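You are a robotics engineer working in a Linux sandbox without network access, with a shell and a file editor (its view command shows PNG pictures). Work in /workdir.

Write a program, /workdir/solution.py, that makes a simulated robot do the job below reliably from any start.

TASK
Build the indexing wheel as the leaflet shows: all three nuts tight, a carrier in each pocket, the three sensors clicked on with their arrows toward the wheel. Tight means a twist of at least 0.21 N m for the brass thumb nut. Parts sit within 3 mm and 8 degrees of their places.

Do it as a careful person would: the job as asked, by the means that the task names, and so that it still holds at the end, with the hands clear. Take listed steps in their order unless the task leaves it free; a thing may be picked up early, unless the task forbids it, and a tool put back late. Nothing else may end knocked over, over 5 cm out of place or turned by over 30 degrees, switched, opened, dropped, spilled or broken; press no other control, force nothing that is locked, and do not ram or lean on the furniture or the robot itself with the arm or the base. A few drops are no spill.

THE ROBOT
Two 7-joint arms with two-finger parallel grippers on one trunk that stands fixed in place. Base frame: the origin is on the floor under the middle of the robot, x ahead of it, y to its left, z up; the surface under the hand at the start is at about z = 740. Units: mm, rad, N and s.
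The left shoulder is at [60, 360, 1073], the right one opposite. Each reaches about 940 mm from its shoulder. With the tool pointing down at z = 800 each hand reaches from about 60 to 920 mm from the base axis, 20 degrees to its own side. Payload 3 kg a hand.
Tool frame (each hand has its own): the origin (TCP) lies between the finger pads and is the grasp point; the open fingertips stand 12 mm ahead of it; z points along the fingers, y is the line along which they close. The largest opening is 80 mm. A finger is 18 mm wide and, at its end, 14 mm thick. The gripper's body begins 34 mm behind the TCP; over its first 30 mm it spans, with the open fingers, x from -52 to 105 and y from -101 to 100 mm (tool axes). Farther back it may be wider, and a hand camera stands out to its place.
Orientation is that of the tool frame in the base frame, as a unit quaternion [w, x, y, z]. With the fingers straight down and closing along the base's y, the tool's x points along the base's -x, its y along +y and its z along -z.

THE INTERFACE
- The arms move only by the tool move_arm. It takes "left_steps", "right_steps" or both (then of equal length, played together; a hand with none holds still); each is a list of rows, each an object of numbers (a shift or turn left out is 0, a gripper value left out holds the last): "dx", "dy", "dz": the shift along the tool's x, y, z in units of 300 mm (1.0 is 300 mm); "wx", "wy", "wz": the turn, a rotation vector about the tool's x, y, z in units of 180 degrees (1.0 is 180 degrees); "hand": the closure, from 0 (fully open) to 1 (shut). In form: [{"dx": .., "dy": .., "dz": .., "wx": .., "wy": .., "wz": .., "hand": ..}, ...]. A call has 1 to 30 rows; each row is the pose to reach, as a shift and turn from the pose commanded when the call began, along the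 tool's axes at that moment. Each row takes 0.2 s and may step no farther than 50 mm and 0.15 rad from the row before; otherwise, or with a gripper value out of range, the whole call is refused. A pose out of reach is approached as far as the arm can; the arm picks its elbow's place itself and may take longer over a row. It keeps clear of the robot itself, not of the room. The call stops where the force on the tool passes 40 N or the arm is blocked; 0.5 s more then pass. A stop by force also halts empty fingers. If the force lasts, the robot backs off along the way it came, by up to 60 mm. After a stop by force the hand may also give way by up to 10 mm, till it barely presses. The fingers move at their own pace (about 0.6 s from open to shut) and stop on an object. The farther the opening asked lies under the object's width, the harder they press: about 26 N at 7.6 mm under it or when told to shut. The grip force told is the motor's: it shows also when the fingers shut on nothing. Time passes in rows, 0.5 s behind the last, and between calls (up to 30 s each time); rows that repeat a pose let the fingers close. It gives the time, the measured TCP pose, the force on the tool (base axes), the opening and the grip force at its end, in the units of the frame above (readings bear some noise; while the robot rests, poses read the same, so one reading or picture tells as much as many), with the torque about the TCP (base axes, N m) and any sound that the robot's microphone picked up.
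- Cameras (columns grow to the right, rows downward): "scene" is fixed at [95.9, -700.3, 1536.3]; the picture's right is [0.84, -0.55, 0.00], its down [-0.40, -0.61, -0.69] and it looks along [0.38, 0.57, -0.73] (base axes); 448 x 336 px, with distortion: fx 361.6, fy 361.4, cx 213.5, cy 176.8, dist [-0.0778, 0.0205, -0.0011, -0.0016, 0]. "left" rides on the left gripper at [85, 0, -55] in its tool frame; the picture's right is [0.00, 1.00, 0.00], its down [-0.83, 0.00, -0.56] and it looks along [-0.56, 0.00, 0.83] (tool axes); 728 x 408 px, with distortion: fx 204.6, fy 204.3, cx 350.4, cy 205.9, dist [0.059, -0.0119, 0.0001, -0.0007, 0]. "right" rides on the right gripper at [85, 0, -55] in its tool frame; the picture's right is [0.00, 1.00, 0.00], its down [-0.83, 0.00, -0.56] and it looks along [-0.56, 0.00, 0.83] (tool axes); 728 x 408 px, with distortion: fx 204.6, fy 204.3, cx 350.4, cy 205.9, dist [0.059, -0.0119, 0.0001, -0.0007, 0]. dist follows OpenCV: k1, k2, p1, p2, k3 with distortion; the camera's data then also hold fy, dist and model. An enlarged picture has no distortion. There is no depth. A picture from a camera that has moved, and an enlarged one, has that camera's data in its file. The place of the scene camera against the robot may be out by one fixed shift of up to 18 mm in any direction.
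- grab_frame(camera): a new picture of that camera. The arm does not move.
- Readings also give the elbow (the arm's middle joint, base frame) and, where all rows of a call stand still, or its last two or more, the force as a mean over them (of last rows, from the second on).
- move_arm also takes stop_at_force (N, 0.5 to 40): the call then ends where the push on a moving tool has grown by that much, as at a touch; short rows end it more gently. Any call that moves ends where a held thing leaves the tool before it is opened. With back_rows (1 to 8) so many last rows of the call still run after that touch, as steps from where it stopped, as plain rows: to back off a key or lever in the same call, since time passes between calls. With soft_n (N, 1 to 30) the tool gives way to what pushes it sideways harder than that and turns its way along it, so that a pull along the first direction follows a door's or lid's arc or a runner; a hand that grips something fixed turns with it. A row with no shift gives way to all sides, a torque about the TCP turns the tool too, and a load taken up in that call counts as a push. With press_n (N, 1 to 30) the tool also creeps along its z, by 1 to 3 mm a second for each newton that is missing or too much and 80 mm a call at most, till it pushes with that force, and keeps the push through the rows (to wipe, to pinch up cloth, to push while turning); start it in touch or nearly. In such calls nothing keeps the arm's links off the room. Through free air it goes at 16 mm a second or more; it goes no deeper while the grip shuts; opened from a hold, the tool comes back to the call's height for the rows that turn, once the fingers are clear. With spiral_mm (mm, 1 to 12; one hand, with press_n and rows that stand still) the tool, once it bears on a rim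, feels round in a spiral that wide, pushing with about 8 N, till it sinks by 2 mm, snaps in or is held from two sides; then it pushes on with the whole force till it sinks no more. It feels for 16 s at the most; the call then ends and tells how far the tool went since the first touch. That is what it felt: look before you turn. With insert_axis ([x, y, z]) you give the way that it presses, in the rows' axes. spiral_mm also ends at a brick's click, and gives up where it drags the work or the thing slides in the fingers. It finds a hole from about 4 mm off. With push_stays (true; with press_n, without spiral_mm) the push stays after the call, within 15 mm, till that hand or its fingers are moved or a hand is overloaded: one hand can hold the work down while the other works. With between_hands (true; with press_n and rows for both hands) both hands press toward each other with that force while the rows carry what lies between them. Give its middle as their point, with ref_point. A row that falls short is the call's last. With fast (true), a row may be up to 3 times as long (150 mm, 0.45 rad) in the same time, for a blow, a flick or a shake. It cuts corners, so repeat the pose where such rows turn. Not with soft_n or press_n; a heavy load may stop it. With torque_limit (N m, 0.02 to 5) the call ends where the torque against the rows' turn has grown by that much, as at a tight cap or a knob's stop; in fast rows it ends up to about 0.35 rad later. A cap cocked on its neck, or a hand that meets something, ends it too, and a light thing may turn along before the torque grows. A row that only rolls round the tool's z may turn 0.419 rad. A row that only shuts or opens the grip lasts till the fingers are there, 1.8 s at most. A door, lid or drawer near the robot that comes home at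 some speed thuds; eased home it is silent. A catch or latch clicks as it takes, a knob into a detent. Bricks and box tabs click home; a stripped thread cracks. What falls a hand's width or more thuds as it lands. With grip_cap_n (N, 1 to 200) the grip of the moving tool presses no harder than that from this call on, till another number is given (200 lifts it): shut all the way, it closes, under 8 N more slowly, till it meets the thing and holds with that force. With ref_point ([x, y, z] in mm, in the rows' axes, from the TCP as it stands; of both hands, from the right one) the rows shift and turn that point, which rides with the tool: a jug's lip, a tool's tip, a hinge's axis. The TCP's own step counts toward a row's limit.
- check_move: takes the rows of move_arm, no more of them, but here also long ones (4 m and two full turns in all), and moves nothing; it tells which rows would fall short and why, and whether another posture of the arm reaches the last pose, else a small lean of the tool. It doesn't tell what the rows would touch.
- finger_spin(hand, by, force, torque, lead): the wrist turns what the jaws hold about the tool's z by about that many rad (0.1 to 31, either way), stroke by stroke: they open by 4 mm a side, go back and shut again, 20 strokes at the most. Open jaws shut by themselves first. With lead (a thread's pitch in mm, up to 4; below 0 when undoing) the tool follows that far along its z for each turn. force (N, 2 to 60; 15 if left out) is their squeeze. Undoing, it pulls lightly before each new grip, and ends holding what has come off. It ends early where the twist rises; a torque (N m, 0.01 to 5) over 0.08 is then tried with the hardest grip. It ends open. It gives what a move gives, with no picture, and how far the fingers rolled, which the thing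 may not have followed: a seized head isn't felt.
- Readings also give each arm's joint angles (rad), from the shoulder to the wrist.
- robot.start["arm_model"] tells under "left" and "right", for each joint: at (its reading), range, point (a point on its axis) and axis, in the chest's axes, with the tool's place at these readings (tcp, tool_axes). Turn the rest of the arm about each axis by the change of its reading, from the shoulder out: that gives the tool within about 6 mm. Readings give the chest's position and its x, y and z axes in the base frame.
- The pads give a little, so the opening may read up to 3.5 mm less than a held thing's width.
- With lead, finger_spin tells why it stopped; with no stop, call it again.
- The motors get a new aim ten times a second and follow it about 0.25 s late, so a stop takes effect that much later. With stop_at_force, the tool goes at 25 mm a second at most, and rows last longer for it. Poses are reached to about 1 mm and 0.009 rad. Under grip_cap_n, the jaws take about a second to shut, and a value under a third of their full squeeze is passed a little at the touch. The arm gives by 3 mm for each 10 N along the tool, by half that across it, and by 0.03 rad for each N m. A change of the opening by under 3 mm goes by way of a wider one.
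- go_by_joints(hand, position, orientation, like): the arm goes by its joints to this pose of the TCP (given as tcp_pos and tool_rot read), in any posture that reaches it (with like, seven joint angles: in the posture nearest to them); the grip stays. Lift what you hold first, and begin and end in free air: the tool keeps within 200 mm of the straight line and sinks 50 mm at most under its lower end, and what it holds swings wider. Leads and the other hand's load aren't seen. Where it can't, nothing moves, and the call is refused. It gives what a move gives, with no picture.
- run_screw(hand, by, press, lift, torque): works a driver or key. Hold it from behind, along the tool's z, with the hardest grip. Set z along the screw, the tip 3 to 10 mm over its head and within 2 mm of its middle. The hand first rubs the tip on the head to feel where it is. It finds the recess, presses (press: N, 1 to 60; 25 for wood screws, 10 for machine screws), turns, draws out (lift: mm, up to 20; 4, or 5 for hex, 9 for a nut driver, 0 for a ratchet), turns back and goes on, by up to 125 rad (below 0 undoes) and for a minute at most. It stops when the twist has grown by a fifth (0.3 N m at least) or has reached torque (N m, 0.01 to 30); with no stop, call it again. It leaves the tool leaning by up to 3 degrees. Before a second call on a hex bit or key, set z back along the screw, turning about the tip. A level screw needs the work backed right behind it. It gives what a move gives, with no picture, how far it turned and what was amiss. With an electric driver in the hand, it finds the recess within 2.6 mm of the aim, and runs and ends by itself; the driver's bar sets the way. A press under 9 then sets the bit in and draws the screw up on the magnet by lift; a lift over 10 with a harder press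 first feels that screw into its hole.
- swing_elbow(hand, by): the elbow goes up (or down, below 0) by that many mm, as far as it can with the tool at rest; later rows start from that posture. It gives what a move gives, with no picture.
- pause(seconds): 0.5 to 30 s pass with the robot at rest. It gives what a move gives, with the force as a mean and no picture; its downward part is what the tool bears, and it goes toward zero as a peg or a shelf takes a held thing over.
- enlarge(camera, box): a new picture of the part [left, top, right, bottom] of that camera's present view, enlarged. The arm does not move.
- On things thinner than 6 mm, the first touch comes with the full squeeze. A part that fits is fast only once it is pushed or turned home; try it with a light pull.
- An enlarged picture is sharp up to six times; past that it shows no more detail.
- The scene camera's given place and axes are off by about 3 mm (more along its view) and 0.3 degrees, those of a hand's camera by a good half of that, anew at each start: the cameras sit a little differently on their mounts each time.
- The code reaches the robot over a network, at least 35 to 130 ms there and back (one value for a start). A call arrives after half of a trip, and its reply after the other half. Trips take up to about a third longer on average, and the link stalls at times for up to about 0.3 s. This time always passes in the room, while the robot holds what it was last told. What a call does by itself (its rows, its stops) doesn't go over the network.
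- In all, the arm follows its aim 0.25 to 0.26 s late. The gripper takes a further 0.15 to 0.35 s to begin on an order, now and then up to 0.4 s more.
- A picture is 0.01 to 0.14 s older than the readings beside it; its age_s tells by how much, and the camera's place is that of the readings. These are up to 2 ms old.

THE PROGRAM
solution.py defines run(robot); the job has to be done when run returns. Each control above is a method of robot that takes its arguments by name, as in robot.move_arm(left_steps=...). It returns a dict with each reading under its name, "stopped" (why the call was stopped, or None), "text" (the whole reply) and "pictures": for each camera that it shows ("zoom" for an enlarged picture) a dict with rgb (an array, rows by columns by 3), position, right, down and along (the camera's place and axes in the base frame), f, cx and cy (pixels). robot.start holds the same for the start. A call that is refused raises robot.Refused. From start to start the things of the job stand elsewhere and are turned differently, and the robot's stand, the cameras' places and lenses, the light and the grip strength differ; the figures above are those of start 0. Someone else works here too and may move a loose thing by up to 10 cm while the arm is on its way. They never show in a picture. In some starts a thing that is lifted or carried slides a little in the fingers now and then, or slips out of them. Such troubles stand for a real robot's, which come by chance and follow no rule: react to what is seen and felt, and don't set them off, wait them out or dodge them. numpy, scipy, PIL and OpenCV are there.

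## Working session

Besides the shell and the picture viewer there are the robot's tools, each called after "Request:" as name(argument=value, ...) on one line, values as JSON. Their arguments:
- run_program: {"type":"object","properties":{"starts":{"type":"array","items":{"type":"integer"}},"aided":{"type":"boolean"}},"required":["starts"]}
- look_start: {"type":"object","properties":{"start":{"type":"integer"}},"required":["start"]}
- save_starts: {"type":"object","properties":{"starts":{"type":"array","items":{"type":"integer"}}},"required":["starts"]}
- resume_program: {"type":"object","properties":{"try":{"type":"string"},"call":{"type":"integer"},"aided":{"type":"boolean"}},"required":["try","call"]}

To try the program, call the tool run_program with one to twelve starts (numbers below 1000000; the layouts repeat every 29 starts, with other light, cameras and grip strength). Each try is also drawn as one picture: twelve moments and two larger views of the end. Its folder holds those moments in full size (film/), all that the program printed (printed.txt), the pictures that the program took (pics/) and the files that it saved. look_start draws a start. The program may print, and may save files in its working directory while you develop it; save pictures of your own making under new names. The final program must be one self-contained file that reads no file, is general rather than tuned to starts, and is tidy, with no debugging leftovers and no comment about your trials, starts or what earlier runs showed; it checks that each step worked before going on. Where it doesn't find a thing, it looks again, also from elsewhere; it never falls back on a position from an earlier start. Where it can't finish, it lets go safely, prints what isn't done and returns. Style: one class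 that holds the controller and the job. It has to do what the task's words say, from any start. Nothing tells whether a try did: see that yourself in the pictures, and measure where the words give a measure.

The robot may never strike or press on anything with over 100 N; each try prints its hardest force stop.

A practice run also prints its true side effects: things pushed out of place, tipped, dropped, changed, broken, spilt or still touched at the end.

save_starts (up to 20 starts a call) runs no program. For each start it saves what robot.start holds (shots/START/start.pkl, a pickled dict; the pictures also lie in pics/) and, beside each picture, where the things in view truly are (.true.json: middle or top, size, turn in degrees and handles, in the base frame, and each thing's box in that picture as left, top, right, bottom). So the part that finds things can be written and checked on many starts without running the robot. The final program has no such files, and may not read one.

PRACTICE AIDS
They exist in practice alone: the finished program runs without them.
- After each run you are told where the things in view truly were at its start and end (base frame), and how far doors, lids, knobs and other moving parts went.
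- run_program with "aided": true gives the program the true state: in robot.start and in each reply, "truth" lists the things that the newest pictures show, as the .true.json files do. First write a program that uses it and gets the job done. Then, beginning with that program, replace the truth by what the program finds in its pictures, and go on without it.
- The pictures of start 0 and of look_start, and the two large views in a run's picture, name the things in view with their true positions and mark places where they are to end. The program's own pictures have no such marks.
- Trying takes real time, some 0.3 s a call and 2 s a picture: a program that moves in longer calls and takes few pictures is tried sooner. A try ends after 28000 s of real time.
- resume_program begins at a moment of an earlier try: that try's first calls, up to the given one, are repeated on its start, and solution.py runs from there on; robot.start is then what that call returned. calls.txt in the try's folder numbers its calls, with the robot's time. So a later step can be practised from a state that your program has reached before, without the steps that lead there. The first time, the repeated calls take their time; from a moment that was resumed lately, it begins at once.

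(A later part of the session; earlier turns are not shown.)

View /workdir/v/a.png

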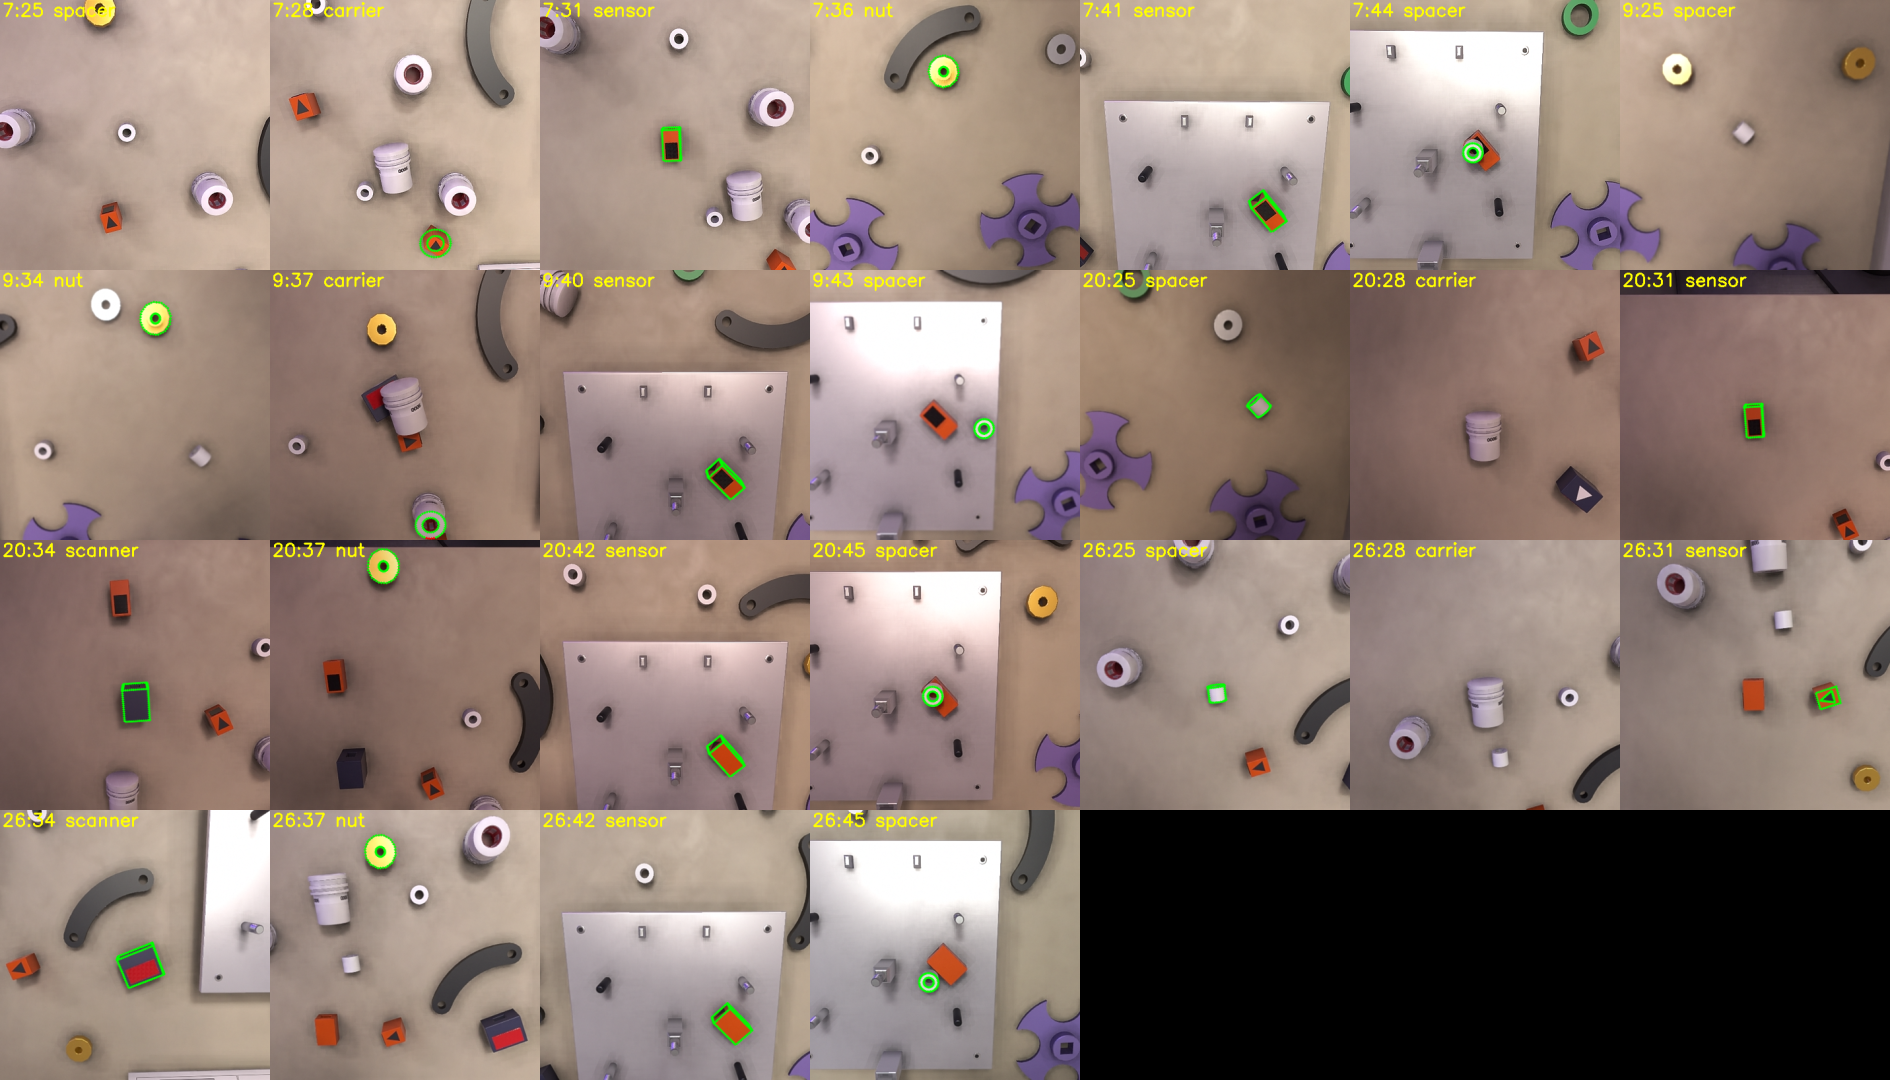

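```bash
cd /workdir && wc -l src/*.py && cat src/a_head.py src/b_model.py
```

```text
  214 src/a_head.py
  199 src/b_model.py
  133 src/c_kinds.py
  212 src/d_find.py
  605 src/e_builder.py
 1363 total
"""Builds the indexing wheel that the leaflet shows, with two arms and their hand cameras.

Lengths are in mm and angles in rad. A pose is a 4 x 4 matrix in the robot's base frame. A part's
frame has its origin in the middle of its foot; the plate's frame has it on top, under the shaft,
with x toward the tall post. An edge model is an array of short 3D strokes, shaped (n, 2, 3).
"""
import itertools

import cv2
import numpy as np
from scipy.spatial import KDTree
from scipy.spatial.transform import Rotation


# ---------------------------------------------------------------------------------- geometry

def pose(xyz=(0, 0, 0), yaw=0.0, pitch=0.0, roll=0.0):
    frame = np.eye(4)
    frame[:3, :3] = Rotation.from_euler("ZYX", [yaw, pitch, roll]).as_matrix()
    frame[:3, 3] = xyz
    return frame


def tool_pose(xyz, yaw=0.0, lean=0.0):
    """Fingers down, the camera looking along `yaw`; a positive lean raises the camera."""
    return pose(xyz, yaw, lean + np.pi)


def nudged(frame, shift, turn=(0, 0, 0)):
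    """The pose shifted, and turned about its own origin, both in its parent's axes."""
    frame = frame.copy()
    frame[:3, :3] = Rotation.from_rotvec(turn).as_matrix() @ frame[:3, :3]
    frame[:3, 3] += shift
    return frame


def raised(frame, height):
    return nudged(frame, (0, 0, height))


def placed(frame, x, y):
    return nudged(frame, (x - frame[0, 3], y - frame[1, 3], 0))


def apply(frame, points):
    return np.asarray(points, float) @ frame[:3, :3].T + frame[:3, 3]


def stands(frame):
    return frame[2, 2] > 0.95


def distance(first, second):
    return np.linalg.norm(first[:3, 3] - second[:3, 3])


def turn_between(first, second):
    return Rotation.from_matrix(first[:3, :3].T @ second[:3, :3]).as_rotvec()


def angle_between(first, second):
    return np.linalg.norm(turn_between(first, second))


def wrap(angle):
    return (angle + np.pi) % (2 * np.pi) - np.pi


def arc(radius, centre=(0, 0), first=0, last=360, corners=73):
    angles = np.radians(np.linspace(first, last, corners))
    return np.c_[np.cos(angles), np.sin(angles)] * radius + centre


def rectangle(half_x, half_y, centre=(0, 0)):
    return np.array([(1, 1), (-1, 1), (-1, -1), (1, -1), (1, 1)]) * (half_x, half_y) + centre


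def arrow(tip, tail, half_width):
    return np.array([(tip, 0), (tail, half_width), (tail, -half_width), (tip, 0)])


def level(line, *heights):
    """A plane figure repeated at each of the heights."""
    return np.vstack([np.c_[line, np.full(len(line), float(z))] for z in heights])


def strokes(line, spacing):
    """The edge model of a 3D polyline."""
    run_length = np.r_[0, np.cumsum(np.linalg.norm(np.diff(line, axis=0), axis=1))]
    count = max(1, round(run_length[-1] / spacing))
    at = ((np.arange(count) + 0.5) * run_length[-1] / count)[:, None] + (0, 0.02)
    return np.stack([np.interp(at, run_length, line[:, axis]) for axis in range(3)], -1)


def outline(spacing, *figures):
    """The edge model of plane figures, each given with its height."""
    return np.vstack([strokes(level(line, z), spacing) for line, z in figures])


def lattice(xs, ys, zs):
    return np.stack(np.meshgrid(xs, ys, zs, indexing="ij"), -1).reshape(-1, 3).astype(float)


# ------------------------------------------------------------------------------------ vision

def project(view, points):
    local = (points - view["camera"][:3, 3]) @ view["camera"][:3, :3]
    return view["f"] * local[..., :2] / np.maximum(local[..., 2:], 1) + view["centre"]


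def sample(image, pixels):
    """The image's values at the pixels; outside it, those of its border."""
    columns = np.clip(np.rint(pixels[..., 0]), 0, image.shape[1] - 1).astype(int)
    rows = np.clip(np.rint(pixels[..., 1]), 0, image.shape[0] - 1).astype(int)
    return image[rows, columns]


def in_sight(view, points):
    """Which points lie within the picture and not behind the hand that took it."""
    pixels = project(view, points)
    seen = np.all((pixels > 3) & (pixels < np.array(view["log"].shape[1::-1]) - 4), axis=1)
    to_tool = np.linalg.inv(view["tool"])
    eye = apply(to_tool, view["camera"][:3, 3])
    rays = apply(to_tool, points) - eye + 1e-9
    for box in hand_boxes(view["opening"])[:5]:
        cuts = (box[:, None] - eye) / rays
        enter, leave = cuts.min(0).max(1), cuts.max(0).min(1)
        seen &= (enter > leave) | (enter > 0.995)
    return seen


def edge_field(view, blur):
    """Edge direction per pixel as a complex number of doubled angle, of size 0 to 1."""
    if ("field", blur) not in view:
        smooth = cv2.GaussianBlur(view["log"], (0, 0), blur)
        down, right = np.gradient(smooth, axis=(0, 1))
        tensor = ((right + 1j * down) ** 2).sum(2)
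        field = -tensor / (abs(tensor) + (0.035 / (blur + 0.3)) ** 2)
        field[[0, -1]] = field[:, [0, -1]] = 0
        view["field", blur] = field
    return view["field", blur]


def sweep(view, edges, places, blur):
    """How well the edges, shifted to each of the places, agree with the picture (-1 to 1)."""
    scores = []
    for chunk in np.array_split(places, 1 + len(places) * len(edges) // 200000):
        pixels = project(view, chunk[:, None, None] + edges)
        along = (pixels[:, :, 1] - pixels[:, :, 0]) @ (1, -1j)
        along /= abs(along) + 1e-12
        scores.append((sample(edge_field(view, blur), pixels[:, :, 0]) * along ** 2).real.mean(1))
    return np.concatenate(scores)


def nearest_edges(view, edges, reach):
    """For each stroke: the picture's edge within `reach` pixels, its normal and a weight."""
    pixels = project(view, edges)
    at, along = pixels[:, 0], pixels[:, 1] - pixels[:, 0]
    along /= np.linalg.norm(along, axis=1, keepdims=True) + 1e-12
    normal = along[:, ::-1] * (-1, 1)
    steps = np.arange(-reach - 1.5, reach + 1.6, 0.5)
    profile = 0
    for side in (-1, 0, 1):
        spots = (at + side * along)[:, None] + steps[:, None] * normal[:, None]
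        profile = profile + cv2.remap(view["log"], spots.astype(np.float32), None,
                                      cv2.INTER_LINEAR, borderMode=cv2.BORDER_REPLICATE) / 3
    slope = np.linalg.norm(profile[:, 4:] - profile[:, :-4], axis=2)
    before, middle, after, steps = slope[:, :-2], slope[:, 1:-1], slope[:, 2:], steps[3:-3]
    merit = (middle >= np.maximum(before, after)) * middle / (middle + 0.15)
    best = np.arange(len(at)), (merit * np.exp(-0.5 * (steps / reach) ** 2)).argmax(1)
    bend = np.maximum(2 * middle - before - after, 1e-6)[best]
    offset = steps[best[1]] + np.clip(0.25 * (after - before)[best] / bend, -0.25, 0.25)
    weight = (merit[best] > 0) * np.clip((middle[best] - 0.025) / 0.07, 0, 1)
    return at + offset[:, None] * normal, normal, weight


def align(scene, spread, reaches):
    """Fits parameters, zero give or take `spread`, so that modelled edges meet the pictures'.

    `scene(parameters)` lists (view, edges) pairs. Returns the parameters and the share of the
    edges in sight that were met.
    """
    spread = np.asarray(spread, float)
    x = np.zeros(len(spread))

    def drawn(parameters):
        return np.vstack([project(view, edges[:, 0]) for view, edges in scene(parameters * spread)])

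    for reach in reaches:
        pairs = scene(x * spread)
        found = [nearest_edges(view, edges, reach) for view, edges in pairs]
        target, normal, weight = (np.concatenate(column) for column in zip(*found))
        seen = np.concatenate([in_sight(view, edges[:, 0]) for view, edges in pairs])
        here = drawn(x)
        miss = ((here - target) * normal).sum(1)
        slopes = np.stack([((drawn(x + 1e-4 * unit) - here) * normal).sum(1) * 1e4
                           for unit in np.eye(len(x))], 1)
        step = np.zeros(len(x))
        for _ in range(6):
            trust = seen * weight / (1 + ((miss + slopes @ step) * 4 / reach) ** 2)
            step = -np.linalg.solve(slopes.T @ (slopes * trust[:, None]) + np.eye(len(x)),
                                    slopes.T @ (trust * miss) + x)
        x = x + step
    met = seen & (weight > 0.2) & (abs(miss + slopes @ step) < 0.6 * reaches[-1])
    return x * spread, met.sum() / max(seen.sum(), 0.4 * len(seen))


def behind(view, points, frame, half_x, half_y):
    """Which points a rectangle in the frame's xy plane hides from the view."""
    to_frame = np.linalg.inv(frame)
    eye, points = apply(to_frame, view["camera"][:3, 3]), apply(to_frame, points)
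    share = eye[2] / (eye[2] - points[:, 2:] + 1e-9)
    cut = abs(eye + share * (points - eye))
    return (share[:, 0] > 0) & (share[:, 0] < 1.01) & (cut[:, 0] < half_x) & (cut[:, 1] < half_y)


# ------------------------------------------------------------------------------- the robot

SHOULDER = {"left": np.array([60.0, 360.0, 1073.0]), "right": np.array([60.0, -360.0, 1073.0])}
SIDE = {"left": 1, "right": -1}
WRIST_BEHIND, WRIST_ASIDE = 207.0, 88.0    # the wrist's centre as seen from the TCP
WRIST_REACH = (228.0, 706.0)               # its usable distance from the shoulder
FINGERTIP = 12.0                           # from the TCP to the fingertips
FULL_OPENING = 80.0
OVERHEAD = 1030.0                          # at this height the hand clears all on the table
CAMERA_MOUNT = np.array([[0, -0.82701, -0.56219, 85], [1, 0, 0, 0],
                         [0, -0.56219, 0.82701, -55], [0, 0, 0, 1]])


def hand_boxes(opening):
    """Lowest and highest corner, in the tool's frame, of boxes that enclose the hand."""
    pad = opening / 2
    return np.array([
        [(-9, pad, -9), (9, pad + 15, 12)], [(-9, -pad - 15, -9), (9, -pad, 12)],
        [(-11, pad + 5, -34), (11, pad + 27, -9)], [(-11, -pad - 27, -34), (11, -pad - 5, -9)],
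        [(-20, -102, -64), (20, 102, -34)],          # palm
        [(-30, -106, -108), (30, 106, -64)],
        [(-53, -20, -98), (-20, 20, -49)],           # box on the back
        [(72, -14, -98), (108, 14, -55)],            # camera
        [(20, -7, -112), (85, 7, -74)],              # its stalk
        [(-47, -90, -160), (47, 90, -108)],          # flange
        [(-52, -52, -290), (52, 52, -160)],          # wrist
    ])


def heading(tool):
    return np.arctan2(-tool[0, 1], tool[1, 1])


def azimuth(hand, tool):
    x, y = tool[:2, 3] - SHOULDER[hand][:2]
    return np.arctan2(y, x)


def wrist_roll(hand, tool):
    """How far the arm's last joint stands from the middle of its range."""
    return wrap(SIDE[hand] * (heading(tool) - azimuth(hand, tool)) + np.pi / 4)


def swung(hand, tool, x, y):
    """The pose moved to x and y, and turned as the whole arm turns on its way there."""
    moved = placed(tool, x, y)
    return nudged(moved, (0, 0, 0), (0, 0, azimuth(hand, moved) - azimuth(hand, tool)))


def overreach(hand, tool):
    """By how much the wrist would be too far from the shoulder (above 0) or too near (below)."""
    axis = tool[:3, 2]
    flange = tool[:3, 3] - WRIST_BEHIND * axis - SHOULDER[hand]
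    inward = -flange * (1, 1, 0)
    inward -= axis * (axis @ inward)
    reach = np.linalg.norm(flange + WRIST_ASIDE * inward / np.linalg.norm(inward))
    return reach - np.clip(reach, *WRIST_REACH)


def eased(hand, tool):
    """The pose, tilted about the TCP just as far as the arm needs to reach it."""
    hinge = pose(yaw=azimuth(hand, tool))[:3, 1]
    for _ in range(45):
        excess = overreach(hand, tool)
        if not excess:
            break
        tool = nudged(tool, (0, 0, 0), -0.01 * np.sign(excess) * hinge)
    return tool


def between(hand, start, end, step):
    """Poses from after `start` up to `end`, a row apart, turning the way that the wrist can."""
    turn = (azimuth(hand, end) - azimuth(hand, start)
            + SIDE[hand] * (wrist_roll(hand, end) - wrist_roll(hand, start)))
    tilt = turn_between(nudged(start, (0, 0, 0), (0, 0, turn)), end)
    rows = 1 + int(max(distance(start, end) / step, np.linalg.norm([turn, *tilt]) / 0.125))
    shift = end[:3, 3] - start[:3, 3]
    return [nudged(start @ nudged(np.eye(4), (0, 0, 0), share * tilt), share * shift,
                   (0, 0, share * turn)) for share in np.arange(1, rows + 1) / rows]


def route(hand, start, corners, step):
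    """Poses within reach, a row apart, along straight lines through the corners."""
    poses = [start]
    for first, second in zip((start, *corners), corners):
        if second is corners[-1] or not np.allclose(first, second, atol=0.01):
            for target in between(hand, first, second, step):
                target = eased(hand, target)
                sharp = angle_between(poses[-1], target) > 0.135
                poses += between(hand, poses[-1], target, step) if sharp else [target]
    return poses[1:]


def overlook(hand, x, y):
    """A pose, comfortable for the arm, from which the camera sees the table around a spot."""
    ray = (max(x, 300), np.clip(y, -330, 330)) - SHOULDER[hand][:2]
    ray *= np.clip(np.linalg.norm(ray), 370, 700) / np.linalg.norm(ray)
    return tool_pose((*(SHOULDER[hand][:2] + ray), OVERHEAD), 0, 0.3)


def clearances(tool, opening, points):
    """The distance from each box of the hand to the nearest of the points."""
    local = apply(np.linalg.inv(tool), points)
    local = local[(local[:, 2] < FINGERTIP + 15) & (abs(local[:, :2]).max(1) < 125)]
    boxes = hand_boxes(opening)[:, :, None]
    outside = np.maximum(np.maximum(boxes[:, 0] - local, local - boxes[:, 1]), 0)
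    return np.sqrt((outside ** 2).sum(2).min(1, initial=np.inf))


def effort(hand, tool, opening, obstacles):
    """How awkward a pose is for the arm and how near it comes to things; inf if it won't do."""
    roll = abs(wrist_roll(hand, tool))
    outward, sideways, _ = -tool[:3, 2] @ pose(yaw=azimuth(hand, tool))[:3, :3]
    if roll > 2.5 or outward < -0.31 or abs(sideways) > 0.31:
        return np.inf
    lowest = tool[2, 3] + (hand_boxes(opening) * tool[2, :3]).min(1).sum(1).min()
    if lowest < TABLE_Z + 1 or overreach(hand, tool) or overreach(hand, raised(tool, 12)):
        return np.inf
    gaps = clearances(tool, opening, obstacles[obstacles[:, 2] > lowest - 1])
    if gaps.min() < 1.2:
        return np.inf
    radius = np.linalg.norm(tool[:2, 3] - SHOULDER[hand][:2])
    return (6 * (np.maximum(0, 1 - gaps / 15) ** 2).sum() + 0.1 * roll ** 2 + radius / 250
            + 4 * abs(outward) + 8 * abs(sideways))


# --------------------------------------------------------------------------------- the kit

TABLE_Z = 740.0
PLATE_Z = TABLE_Z + 45.7
PLATE_HALF = (111.4, 104.35)
RAIL_RADIUS = 81.0
PINS = [(46.46, 66.35), (-46.46, -66.35)]
STUDS = [(46.46, -66.35), (-46.46, 66.35)]
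PEGS = [(-94.0, 30.0), (-94.0, -30.0)]
POST = (98.0, 0.0)
POCKETS = [(48, 0), (0, 48), (0, -48), (-48, 0)]
PIN_TOP, STUD_TOP, SHAFT_TOP, PEG_TOP, POST_TOP = 35.0, 40.5, 66.7, 11.5, 55.0
PLATE_EDGES = np.vstack(
    [outline(6, (rectangle(*PLATE_HALF), 0))]
    + [outline(0.8, (arc(1.97, screw), 0.9)) for screw in rectangle(96, 88)[:4]])
LEAFLET_HALF = (150, 210)
LEAFLET_SHEET = pose((0, 0, 5), pitch=-np.pi / 3) @ pose((150, 0, 0))    # from its foot's front edge
LEAFLET_EDGES = apply(LEAFLET_SHEET, outline(12, (rectangle(*LEAFLET_HALF), 0)))


def plate_edges(plate, view):
    """The plate's rim, its screws, and the flanks of its two black pins as this view sees them."""
    eye = apply(np.linalg.inv(plate), view["camera"][:3, 3])[:2]
    edges = [PLATE_EDGES]
    for pin, side in itertools.product(PINS, (-3.83, 3.83)):
        across = (pin - eye)[::-1] * (-1, 1) / np.linalg.norm(pin - eye)
        edges.append(strokes(level([pin + side * across], 6, 31), 2.5))
    return apply(plate, np.vstack(edges))


def surface(prisms):
    """Points on upright prisms, each given as its plane figure, its bottom and its top."""
    return np.vstack([outline(3, (figure, z))[:, 0]
                      for figure, bottom, top in prisms for z in [*np.arange(top, bottom, -15), bottom]])


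PLATE_SURFACE = np.vstack([lattice(range(-104, 105, 13), range(-97, 98, 13), [0]), surface(
    [(arc(4, spot), 0, PIN_TOP) for spot in PINS] + [(arc(4, spot), 0, STUD_TOP) for spot in STUDS]
    + [(arc(4, spot), 0, PEG_TOP) for spot in PEGS]
    + [(arc(4), 40, SHAFT_TOP), (rectangle(7, 7), 0, 40), (rectangle(8, 10, POST), 0, 45),
       (rectangle(3, 6, POST), 45, POST_TOP), (rectangle(*PLATE_HALF), -30, 0)])])


def surroundings(leaflet, sides):
    """Points on the leaflet's stand, on walls over the table's sides and on the arms' columns."""
    sheet = apply(LEAFLET_SHEET, lattice(np.arange(-150, 151, 10), np.arange(-210, 211, 10), [0]))
    flanks = lattice(np.arange(0, 191, 10), (-210, 210), np.arange(5, 266, 15))
    flanks = flanks[flanks[:, 2] <= 5 + np.sqrt(3) * flanks[:, 0]]
    heights = TABLE_Z + np.arange(0, 320, 20)
    walls = lattice(np.arange(100, 1000, 15), list(sides.values()), heights)
    columns = [level(arc(100, shoulder[:2], corners=41), *heights) for shoulder in SHOULDER.values()]
    return np.vstack([apply(leaflet, np.vstack([sheet, flanks])), walls, *columns])


PITCH = 1.25          # of the threads
TIGHT = 0.26          # N m; the task's 0.21 with a margin, if it is felt in two grips
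FIRM = 0.34           # N m; a twist that needs to be felt only once

# The leaflet's steps: the kind of part, its place on the plate, the top of what it goes over, and
# how far it has to slide down by itself because the palm would otherwise meet the shaft.
STEPS = (
    [("spacer", pose((*spot, 0)), PIN_TOP, 0) for spot in PINS]
    + [("spacer", pose((*spot, 0)), STUD_TOP, 0) for spot in STUDS]
    + [("rail", pose((0, side * RAIL_RADIUS, 16), side * np.pi / 2), STUD_TOP, 4)
       for side in (1, -1)]
    + [("nut", pose((*spot, 26)), STUD_TOP, 0) for spot in STUDS]
    + [(kind, pose((0, 0, z)), SHAFT_TOP, slide) for kind, z, slide in
       (("ring", 0, 21), ("wheel", 10, 5), ("wheel", 27, 0), ("collar", 44, 0), ("nut", 52, 0))]
    + [("carrier", pose((*spot, 0)), 32.0, 0) for spot in POCKETS]
    + [("sensor", pose((*spot, 0)), PEG_TOP, 0) for spot in PEGS]
    + [("scanner", pose((*POST, 45), np.pi), POST_TOP, 0)])
```

```bash
cd /workdir && cat src/c_kinds.py src/d_find.py
```

```text
def quartered(figure):
    return [apply(pose(yaw=k * np.pi / 2), level(figure, 0))[:, :2] for k in range(4)]


def round_kind(radius, bore, height, tone, fingertips, corners=73, **particulars):
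    rim = arc(radius, corners=corners)
    return dict(dict(
        tone=tone, height=height, fingertips=fingertips, period=0, falls=[(1, 0)],
        edges=np.vstack([outline(radius / 6, (rim, height)), outline(bore / 4, (arc(bore), height))]),
        face=level(arc((radius + bore) / 2, corners=9), height),
        prisms=[(rim, 0, height)],
        grips=[((0, 0), yaw, 2 * radius) for yaw in range(0, 360, 15)]), **particulars)


def sensor_kind(half_x, half_y, mark, tone):
    rim = rectangle(half_x, half_y)
    return dict(
        tone=tone, height=32, fingertips=16, period=360,
        falls=[(1, 0), (-1, 0), (0, 1), (0, -1), (2, 0)],
        edges=np.vstack([outline(half_y / 4, (rim, 31.8)), outline(1.5, (mark, 32.1))]),
        face=strokes(level(rectangle(half_x - 2, half_y - 2), 32), half_y)[:, 0],
        prisms=[(rim, 0, 32)],
        grips=[((0, 0), 90 * k, 2 * (half_y, half_x)[k % 2]) for k in range(4)])


def rail_kind():
    centre = (-RAIL_RADIUS, 0)
    holes = arc(RAIL_RADIUS, centre, -35, 35, 2)
    rim = np.vstack([arc(RAIL_RADIUS + 10.95, centre, -35, 35), arc(10.85, holes[1], 35, 215),
                     arc(RAIL_RADIUS - 11, centre, 35, -35), arc(10.85, holes[0], 145, 325)])
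    spots = zip(arc(RAIL_RADIUS, centre, -24, 24, 5), range(-24, 25, 12))
    return dict(
        tone="dark", height=10, fingertips=3, period=360, falls=[],
        edges=np.vstack([outline(4, (rim, 10))] + [outline(2, (arc(4.68, h), 10)) for h in holes]),
        face=level(arc(RAIL_RADIUS, centre, -27, 27, 9), 10),
        prisms=[(rim, 0, 10)],
        grips=[(spot, angle + yaw, 22) for spot, angle in spots for yaw in (-90, 90)])


def wheel_kind():
    tooth, pocket = arc(58, first=22, last=68), arc(21.35, (48, 0), 282, 78)
    disc = np.vstack(quartered(np.vstack([pocket, tooth])))
    return dict(
        tone="purple", height=17, fingertips=8, period=90, falls=[],
        edges=np.vstack([outline(5, (disc, 5)), outline(1.8, (rectangle(7.3, 7.3), 17))]),
        face=level(np.vstack(quartered(np.array([(22, 22), (34, 34)]))), 5),
        prisms=[(disc, 0, 5), (arc(16), 5, 17)],
        grips=[((0, 0), yaw, 32) for yaw in range(0, 360, 15)])


# Per kind of part: its colour, its height, the height at which the fingertips hold it, the turn in
# degrees after which it looks the same (0 if round), the quarter turns of pitch and roll by which
# it may fall over, the edges and some spots of its top face, the prisms that make it up, and its
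# grips (spot, yaw in degrees, width).
KINDS = {
    "spacer": round_kind(8.96, 4.65, 16, "plain", 2.5),
    "rail": rail_kind(),
    "nut": round_kind(15, 4.4, 16, "brass", 4, corners=13, period=30, falls=[(1, 0), (2, 0)],
                      prisms=[(arc(8), 0, 5), (arc(15, corners=13), 5, 16)],
                      grips=[((0, 0), yaw, 29) for yaw in range(15, 360, 30)]),
    "ring": round_kind(16.9, 10.4, 10, "green", 2),
    "wheel": wheel_kind(),
    "collar": round_kind(13.95, 4.65, 8, "plain", 1.5),
    "carrier": round_kind(15.9, 8.6, 45.9, "plain", 34.5,
                          prisms=[(arc(19), 0, 20), (arc(16), 20, 46)]),
    "sensor": sensor_kind(10.7, 8.9, arrow(8.25, -5.35, 6.33), "orange"),
    "scanner": sensor_kind(12.7, 19.9, arrow(9, -6, 9), "dark"),
}
SURFACES = {kind: surface(model["prisms"]) for kind, model in KINDS.items()}
TIPPING_LEANS = (-0.55, 0.9)    # as far as the hand can lean with its fingertips at the table


def fingers_over(spot, height, yaw, lean):
    """The tool's pose over a spot, with the lowest corner of its fingertips at the height."""
    return tool_pose((*spot, height + FINGERTIP * np.cos(lean) + 9 * np.sin(abs(lean))), yaw, lean)


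def top_grips(kind, leans=(0,), off_centre=0):
    """The (tool's pose in the part's frame, width) of each way to grip a standing part."""
    model = KINDS[kind]
    return [(fingers_over(spot, model["fingertips"], np.radians(yaw), lean), width)
            for (spot, yaw, width), lean in itertools.product(model["grips"], leans)
            if np.linalg.norm(spot) < off_centre + 1]


def span(kind, grip):
    """How far apart the fingers have to be to pass the part at this grip."""
    local = apply(np.linalg.inv(grip), SURFACES[kind])
    return 2 * abs(local[abs(local[:, 0]) < 12, 1]).max()


def skew_grips(kind):
    """Grips at a slant to the part's sides, which swing it round as the fingers shut."""
    grips = [grip @ pose(yaw=skew) for grip, _ in top_grips(kind, off_centre=40)
             for skew in (-0.8, -0.5, 0.5, 0.8)]
    return [(grip, span(kind, grip)) for grip in grips if span(kind, grip) + 12 < FULL_OPENING]


def rested(kind, frame):
    """The part's pose, turned as `frame`, when it rests on z = 0 with its middle over the origin."""
    x, y, _ = apply(frame, (0, 0, KINDS[kind]["height"] / 2))
    return nudged(frame, (-x, -y, -apply(frame, SURFACES[kind])[:, 2].min()))


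def rests(kind):
    """The ways in which a part may come to rest after a fall."""
    return [rested(kind, pose((0, 0, 0), 0, pitch * np.pi / 2, roll * np.pi / 2))
            for pitch, roll in ((0, 0), *KINDS[kind]["falls"])]


def level_yaws(part):
    """The four level directions along and across a fallen part."""
    x, y, _ = part[:3, abs(part[2, :3]).argmin()]
    return np.arctan2(y, x) + np.arange(4) * np.pi / 2


def fallen_grips(kind, part, leans):
    """The ways to grip a part that lies on its side or its head, as `top_grips` gives them."""
    part = rested(kind, part)
    height = max(2, apply(part, SURFACES[kind])[:, 2].max() / 2 - 10)
    tools = [fingers_over((0, 0), height, yaw, lean) for yaw in level_yaws(part) for lean in leans]
    grips = [np.linalg.inv(part) @ placed(tool, *(-6 * tool[:2, 2])) for tool in tools]
    return [(grip, span(kind, grip)) for grip in grips if span(kind, grip) + 12 < FULL_OPENING]


def tipped(kind, part):
    """The poses, a little over z = 0, that a fallen part takes on when it is tipped upward."""
    turns = [nudged(part, (0, 0, 0), np.ptp(TIPPING_LEANS) * pose(yaw=yaw)[:3, 0])
             for yaw in level_yaws(part)]
    return [raised(rested(kind, turn), height)
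            for height in (0, 3, 6) for turn in turns if turn[2, 2] > part[2, 2] + 0.5]


# ----------------------------------------------------------------------------- finding parts

def tone_mask(view, tone):
    """Which pixels may be of the named colour."""
    if ("tone", tone) not in view:
        log = view["log"]
        red, blue = log[..., 0] - log[..., 1], log[..., 2] - log[..., 1]
        light = log.mean(2) - np.median(log[::4, ::4])
        view["tone", tone] = {
            "purple": (blue > 0.22) & (red < blue - 0.06),
            "green": red < -0.22,
            "brass": (blue < -0.28) & (red > -0.1) & (red < 0.6),
            "orange": (red > 0.45) & (blue < -0.1),
            "dark": (light < -0.15) & (abs(red) < 0.25) & (blue > -0.08),
            "plain": (light > -0.6) & (abs(red) < 0.25) & (blue > -0.15) & (blue < 0.3),
        }[tone].astype(np.float32)
    return view["tone", tone]


def visible_edges(kind, place, view):
    """A part's edge model: of its top if it stands, else of all that the view can see of it."""
    model = KINDS[kind]
    if stands(place):
        return model["edges"]
    eye = apply(np.linalg.inv(place), view["camera"][:3, 3])
    edges = [model["edges"]] if eye[2] > model["height"] + 20 else []

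    def facing(starts, ends):
        return ((eye[:2] - starts) * (ends - starts)[:, ::-1]) @ (1, -1) > 0

    for figure, bottom, top in model["prisms"]:
        rim = outline(2, (figure, 0))
        near = facing(rim[:, 0, :2], rim[:, 1, :2])
        edges += [rim[near | (eye[2] < bottom)] + (0, 0, bottom), rim[near] + (0, 0, top)]
        sides = facing(figure[:-1], figure[1:])
        flanks = (np.logical_or if len(sides) == 4 else np.logical_xor)(sides, np.roll(sides, 1))
        edges += [strokes(level([corner], bottom, top), 2) for corner in figure[:-1][flanks]]
    return np.vstack(edges)


def scale_at(view, point):
    """Pixels per mm."""
    return view["f"] / np.linalg.norm(point - view["camera"][:3, 3])


def refine(views, kind, guess, slack):
    """The pose near the guess, on the same level, that fits best, and the share of edges met."""
    pairs = [(view, visible_edges(kind, guess, view)) for view in views]
    scale = max(scale_at(view, guess[:3, 3]) for view in views)
    reaches = np.geomspace(np.clip(slack * scale, 3, 20), 1.5 + scale / 6, 6)
    spin = 0.1 if KINDS[kind]["period"] or not stands(guess) else 1e-6

    def shifted(x):
        return nudged(guess, (x[0], x[1], 0), (0, 0, x[2]))

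    x, share = align(lambda x: [(view, apply(shifted(x), edges)) for view, edges in pairs],
                     (slack, slack, spin), reaches)
    return shifted(x), share


def agreement(views, kind, place):
    """How well the pictures' edges run along the part's (-1 to 1)."""
    return np.mean([sweep(view, apply(place, visible_edges(kind, place, view)), np.zeros((1, 3)),
                          max(1, round(scale_at(view, place[:3, 3]) / 3))) for view in views])


def busy(view, kind, places):
    """Those of the places around which the view shows edges and some of the part's colour."""
    tops = places + (0, 0, KINDS[kind]["height"])
    pixels = project(view, tops)
    inside = np.all((pixels > 0) & (pixels < view["log"].shape[1::-1]), axis=1)
    if inside.any():
        window = (int(36 * scale_at(view, np.median(tops[inside], axis=0))) | 1,) * 2
        inside &= sample(cv2.blur(abs(edge_field(view, 1)), window), pixels) > 0.15
        inside &= sample(cv2.blur(tone_mask(view, KINDS[kind]["tone"]), window), pixels) > 0.12
    return places[inside]


def candidates(view, kind, places):
    """Poses, among the places, at which this view may show a standing part of the kind."""
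    model = KINDS[kind]
    places = busy(view, kind, places)
    if not len(places):
        return []
    sparse = model["edges"][::1 + len(model["edges"]) // 64]
    best, best_yaw = np.zeros(len(places)), np.zeros(len(places))
    for yaw in np.radians(np.arange(0, model["period"] or 1, 15 if model["period"] == 30 else 5)):
        turn = pose(yaw=yaw)
        face = project(view, places[:, None] + apply(turn, model["face"]))
        likely = np.flatnonzero(sample(tone_mask(view, model["tone"]), face).mean(1) > 0.7)
        if len(likely):
            score = sweep(view, apply(turn, sparse), places[likely], 1)
            better = likely[score > best[likely]]
            best[likely] = np.maximum(best[likely], score)
            best_yaw[better] = yaw
    poses = []
    while best.max() > 0.4 and len(poses) < 3 + sum(step[0] == kind for step in STEPS):
        index = best.argmax()
        poses.append(pose(places[index], best_yaw[index]))
        best[np.linalg.norm(places - places[index], axis=1) < 16] = 0
    return poses


def find_parts(views, kinds, places, hidden):
    """The standing parts that the views show, as (kind, pose) pairs, the surest first.

    `hidden(view, points)` tells which points the fixed things hide from a view.
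    """
    rated = []
    for view, kind in itertools.product(views, kinds):
        model = KINDS[kind]
        free = places[~hidden(view, places + (0, 0, model["height"]))]
        for guess in candidates(view, kind, free):
            if any(other == kind and share > 0.8 and distance(guess, found) < 8
                   for share, other, found in rated):
                continue
            face = apply(guess, model["face"])
            showing = [v for v in views if (in_sight(v, face) & ~hidden(v, face)).mean() > 0.85]
            if not showing:
                continue
            found, share = refine(showing, kind, guess, 3)
            along = agreement(showing, kind, found)
            tone = np.mean([sample(tone_mask(v, model["tone"]), project(v, face)) for v in showing])
            if tone > 0.3 and min(share, along) > 0.5 and share + along > 1.26:
                rated.append(((share + along) / 2, kind, found))
    parts = []
    for share, kind, found in sorted(rated, key=lambda entry: -entry[0]):
        if all(distance(found, other) > 17 for _, other in parts):
            parts.append((kind, found))
    return parts


def sweep_rests(views, kind, places):
    """For each way that the part may rest, its best (score, pose) at places close together."""
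    middle = places.mean(0)
    for rest in rests(kind):
        options = []
        for yaw in range(0, (KINDS[kind]["period"] or 1) if stands(rest) else 360, 10):
            guess = pose(middle, np.radians(yaw)) @ rest
            scores = np.mean([sweep(view, apply(guess, visible_edges(kind, guess, view)[::2]),
                                    places - middle, max(1, round(scale_at(view, middle))))
                              for view in views], axis=0)
            options.append((scores.max(), nudged(guess, places[scores.argmax()] - middle)))
        yield max(options, key=lambda option: option[0])


def suspects(views, kind, places, hidden):
    """The likeliest few places at which a part may have come to rest, any way up."""
    rated = []
    for view in views:
        near = busy(view, kind, places[~hidden(view, places + (0, 0, 9))])
        cells = np.unique(near // 40, axis=0, return_inverse=True)[1].ravel()
        for cell in (near[cells == index] for index in np.unique(cells)):
            score, guess = max(sweep_rests([view], kind, cell), key=lambda option: option[0])
            rated.append((score, *apply(guess, (0, 0, KINDS[kind]["height"] / 2))[:2], cell[0, 2]))
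    spots = []
    for score, *spot in sorted(rated, reverse=True):
        if score > 0.4 and all(np.linalg.norm(np.subtract(spot, other)) > 25 for other in spots):
            spots.append(np.array(spot))
            SCORES.append(score)  #dev
    return spots[:3]


SCORES = []  #dev
def match_stray(views, kind, spot):
    """The pose, any way up, that fits a part near the spot best, and how well (0 to 1)."""
    options, shifts = [], np.arange(-9, 10, 1.5)
    for _, guess in sweep_rests(views, kind, spot + lattice(shifts, shifts, [0])):
        rest = rested(kind, guess)
        for yaw in np.arange(4) * np.pi / 2:
            found, share = refine(views, kind, pose((guess - rest)[:3, 3], yaw) @ rest, 2)
            options.append((found, (share + agreement(views, kind, found)) / 2))
    SCORES.append([(round(s, 2), p[2, :3].round().tolist(), p[:2, 2].round(1).tolist()) for p, s in sorted(options, key=lambda o: -o[1])[:4]])  #dev
    return max(options, key=lambda option: option[1])


def match_plate(view, guess, span, spin):
    """The plate's pose within `span` mm and `spin` rad of the guess, and the share of edges met."""
    rim = apply(guess, outline(16, (rectangle(*PLATE_HALF), 0))) - guess[:3, 3]
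    shifts = np.arange(-span, span + 1, 3 if span > 10 else 1)
    places = guess[:3, 3] + lattice(shifts, shifts, [0])
    yaws = np.linspace(-spin, spin, 15)
    scores = np.array([sweep(view, apply(pose(yaw=yaw), rim), places, 1.2) for yaw in yaws])
    turn, place = np.unravel_index(scores.argmax(), scores.shape)
    rough = nudged(placed(guess, *places[place, :2]), (0, 0, 0), (0, 0, yaws[turn]))

    def shifted(x):
        return nudged(rough, (x[0], x[1], 0), (0, 0, x[2]))

    x, share = align(lambda x: [(view, apply(shifted(x), PLATE_EDGES))], (2, 2, 0.02), (4, 3, 2, 1.5))
    return shifted(x), share


def match_hold(view, kind, guess):
    """The held part's pose in the tool's frame, allowing for a slide, and the share of edges met."""
    edges = KINDS[kind]["edges"]
    scale = view["f"] / 100
    reaches = np.geomspace(2 * scale, 1.5 + scale / 6, 6)
    spins = (0, -0.1, 0.1) if KINDS[kind]["period"] > 30 else (0,)
    spread = (1, 0.3, 1, 0.01, 0.03, 0.02 if KINDS[kind]["period"] else 1e-6)
    best, to_beat = (guess, 0), 0
    for slide, tilt, spin in itertools.product((0, 2.5, 5, -2.5), (0, -0.12, 0.12), spins):
        start = nudged(np.eye(4), (0, 0, slide), (0, tilt, spin)) @ guess
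        x, share = align(lambda x: [(view, apply(view["tool"] @ nudged(start, x[:3], x[3:]), edges))],
                         spread, reaches)
        if share > to_beat:
            best, to_beat = (nudged(start, x[:3], x[3:]), share), share + 0.05
        if to_beat > 0.87:
            break
    return best
```

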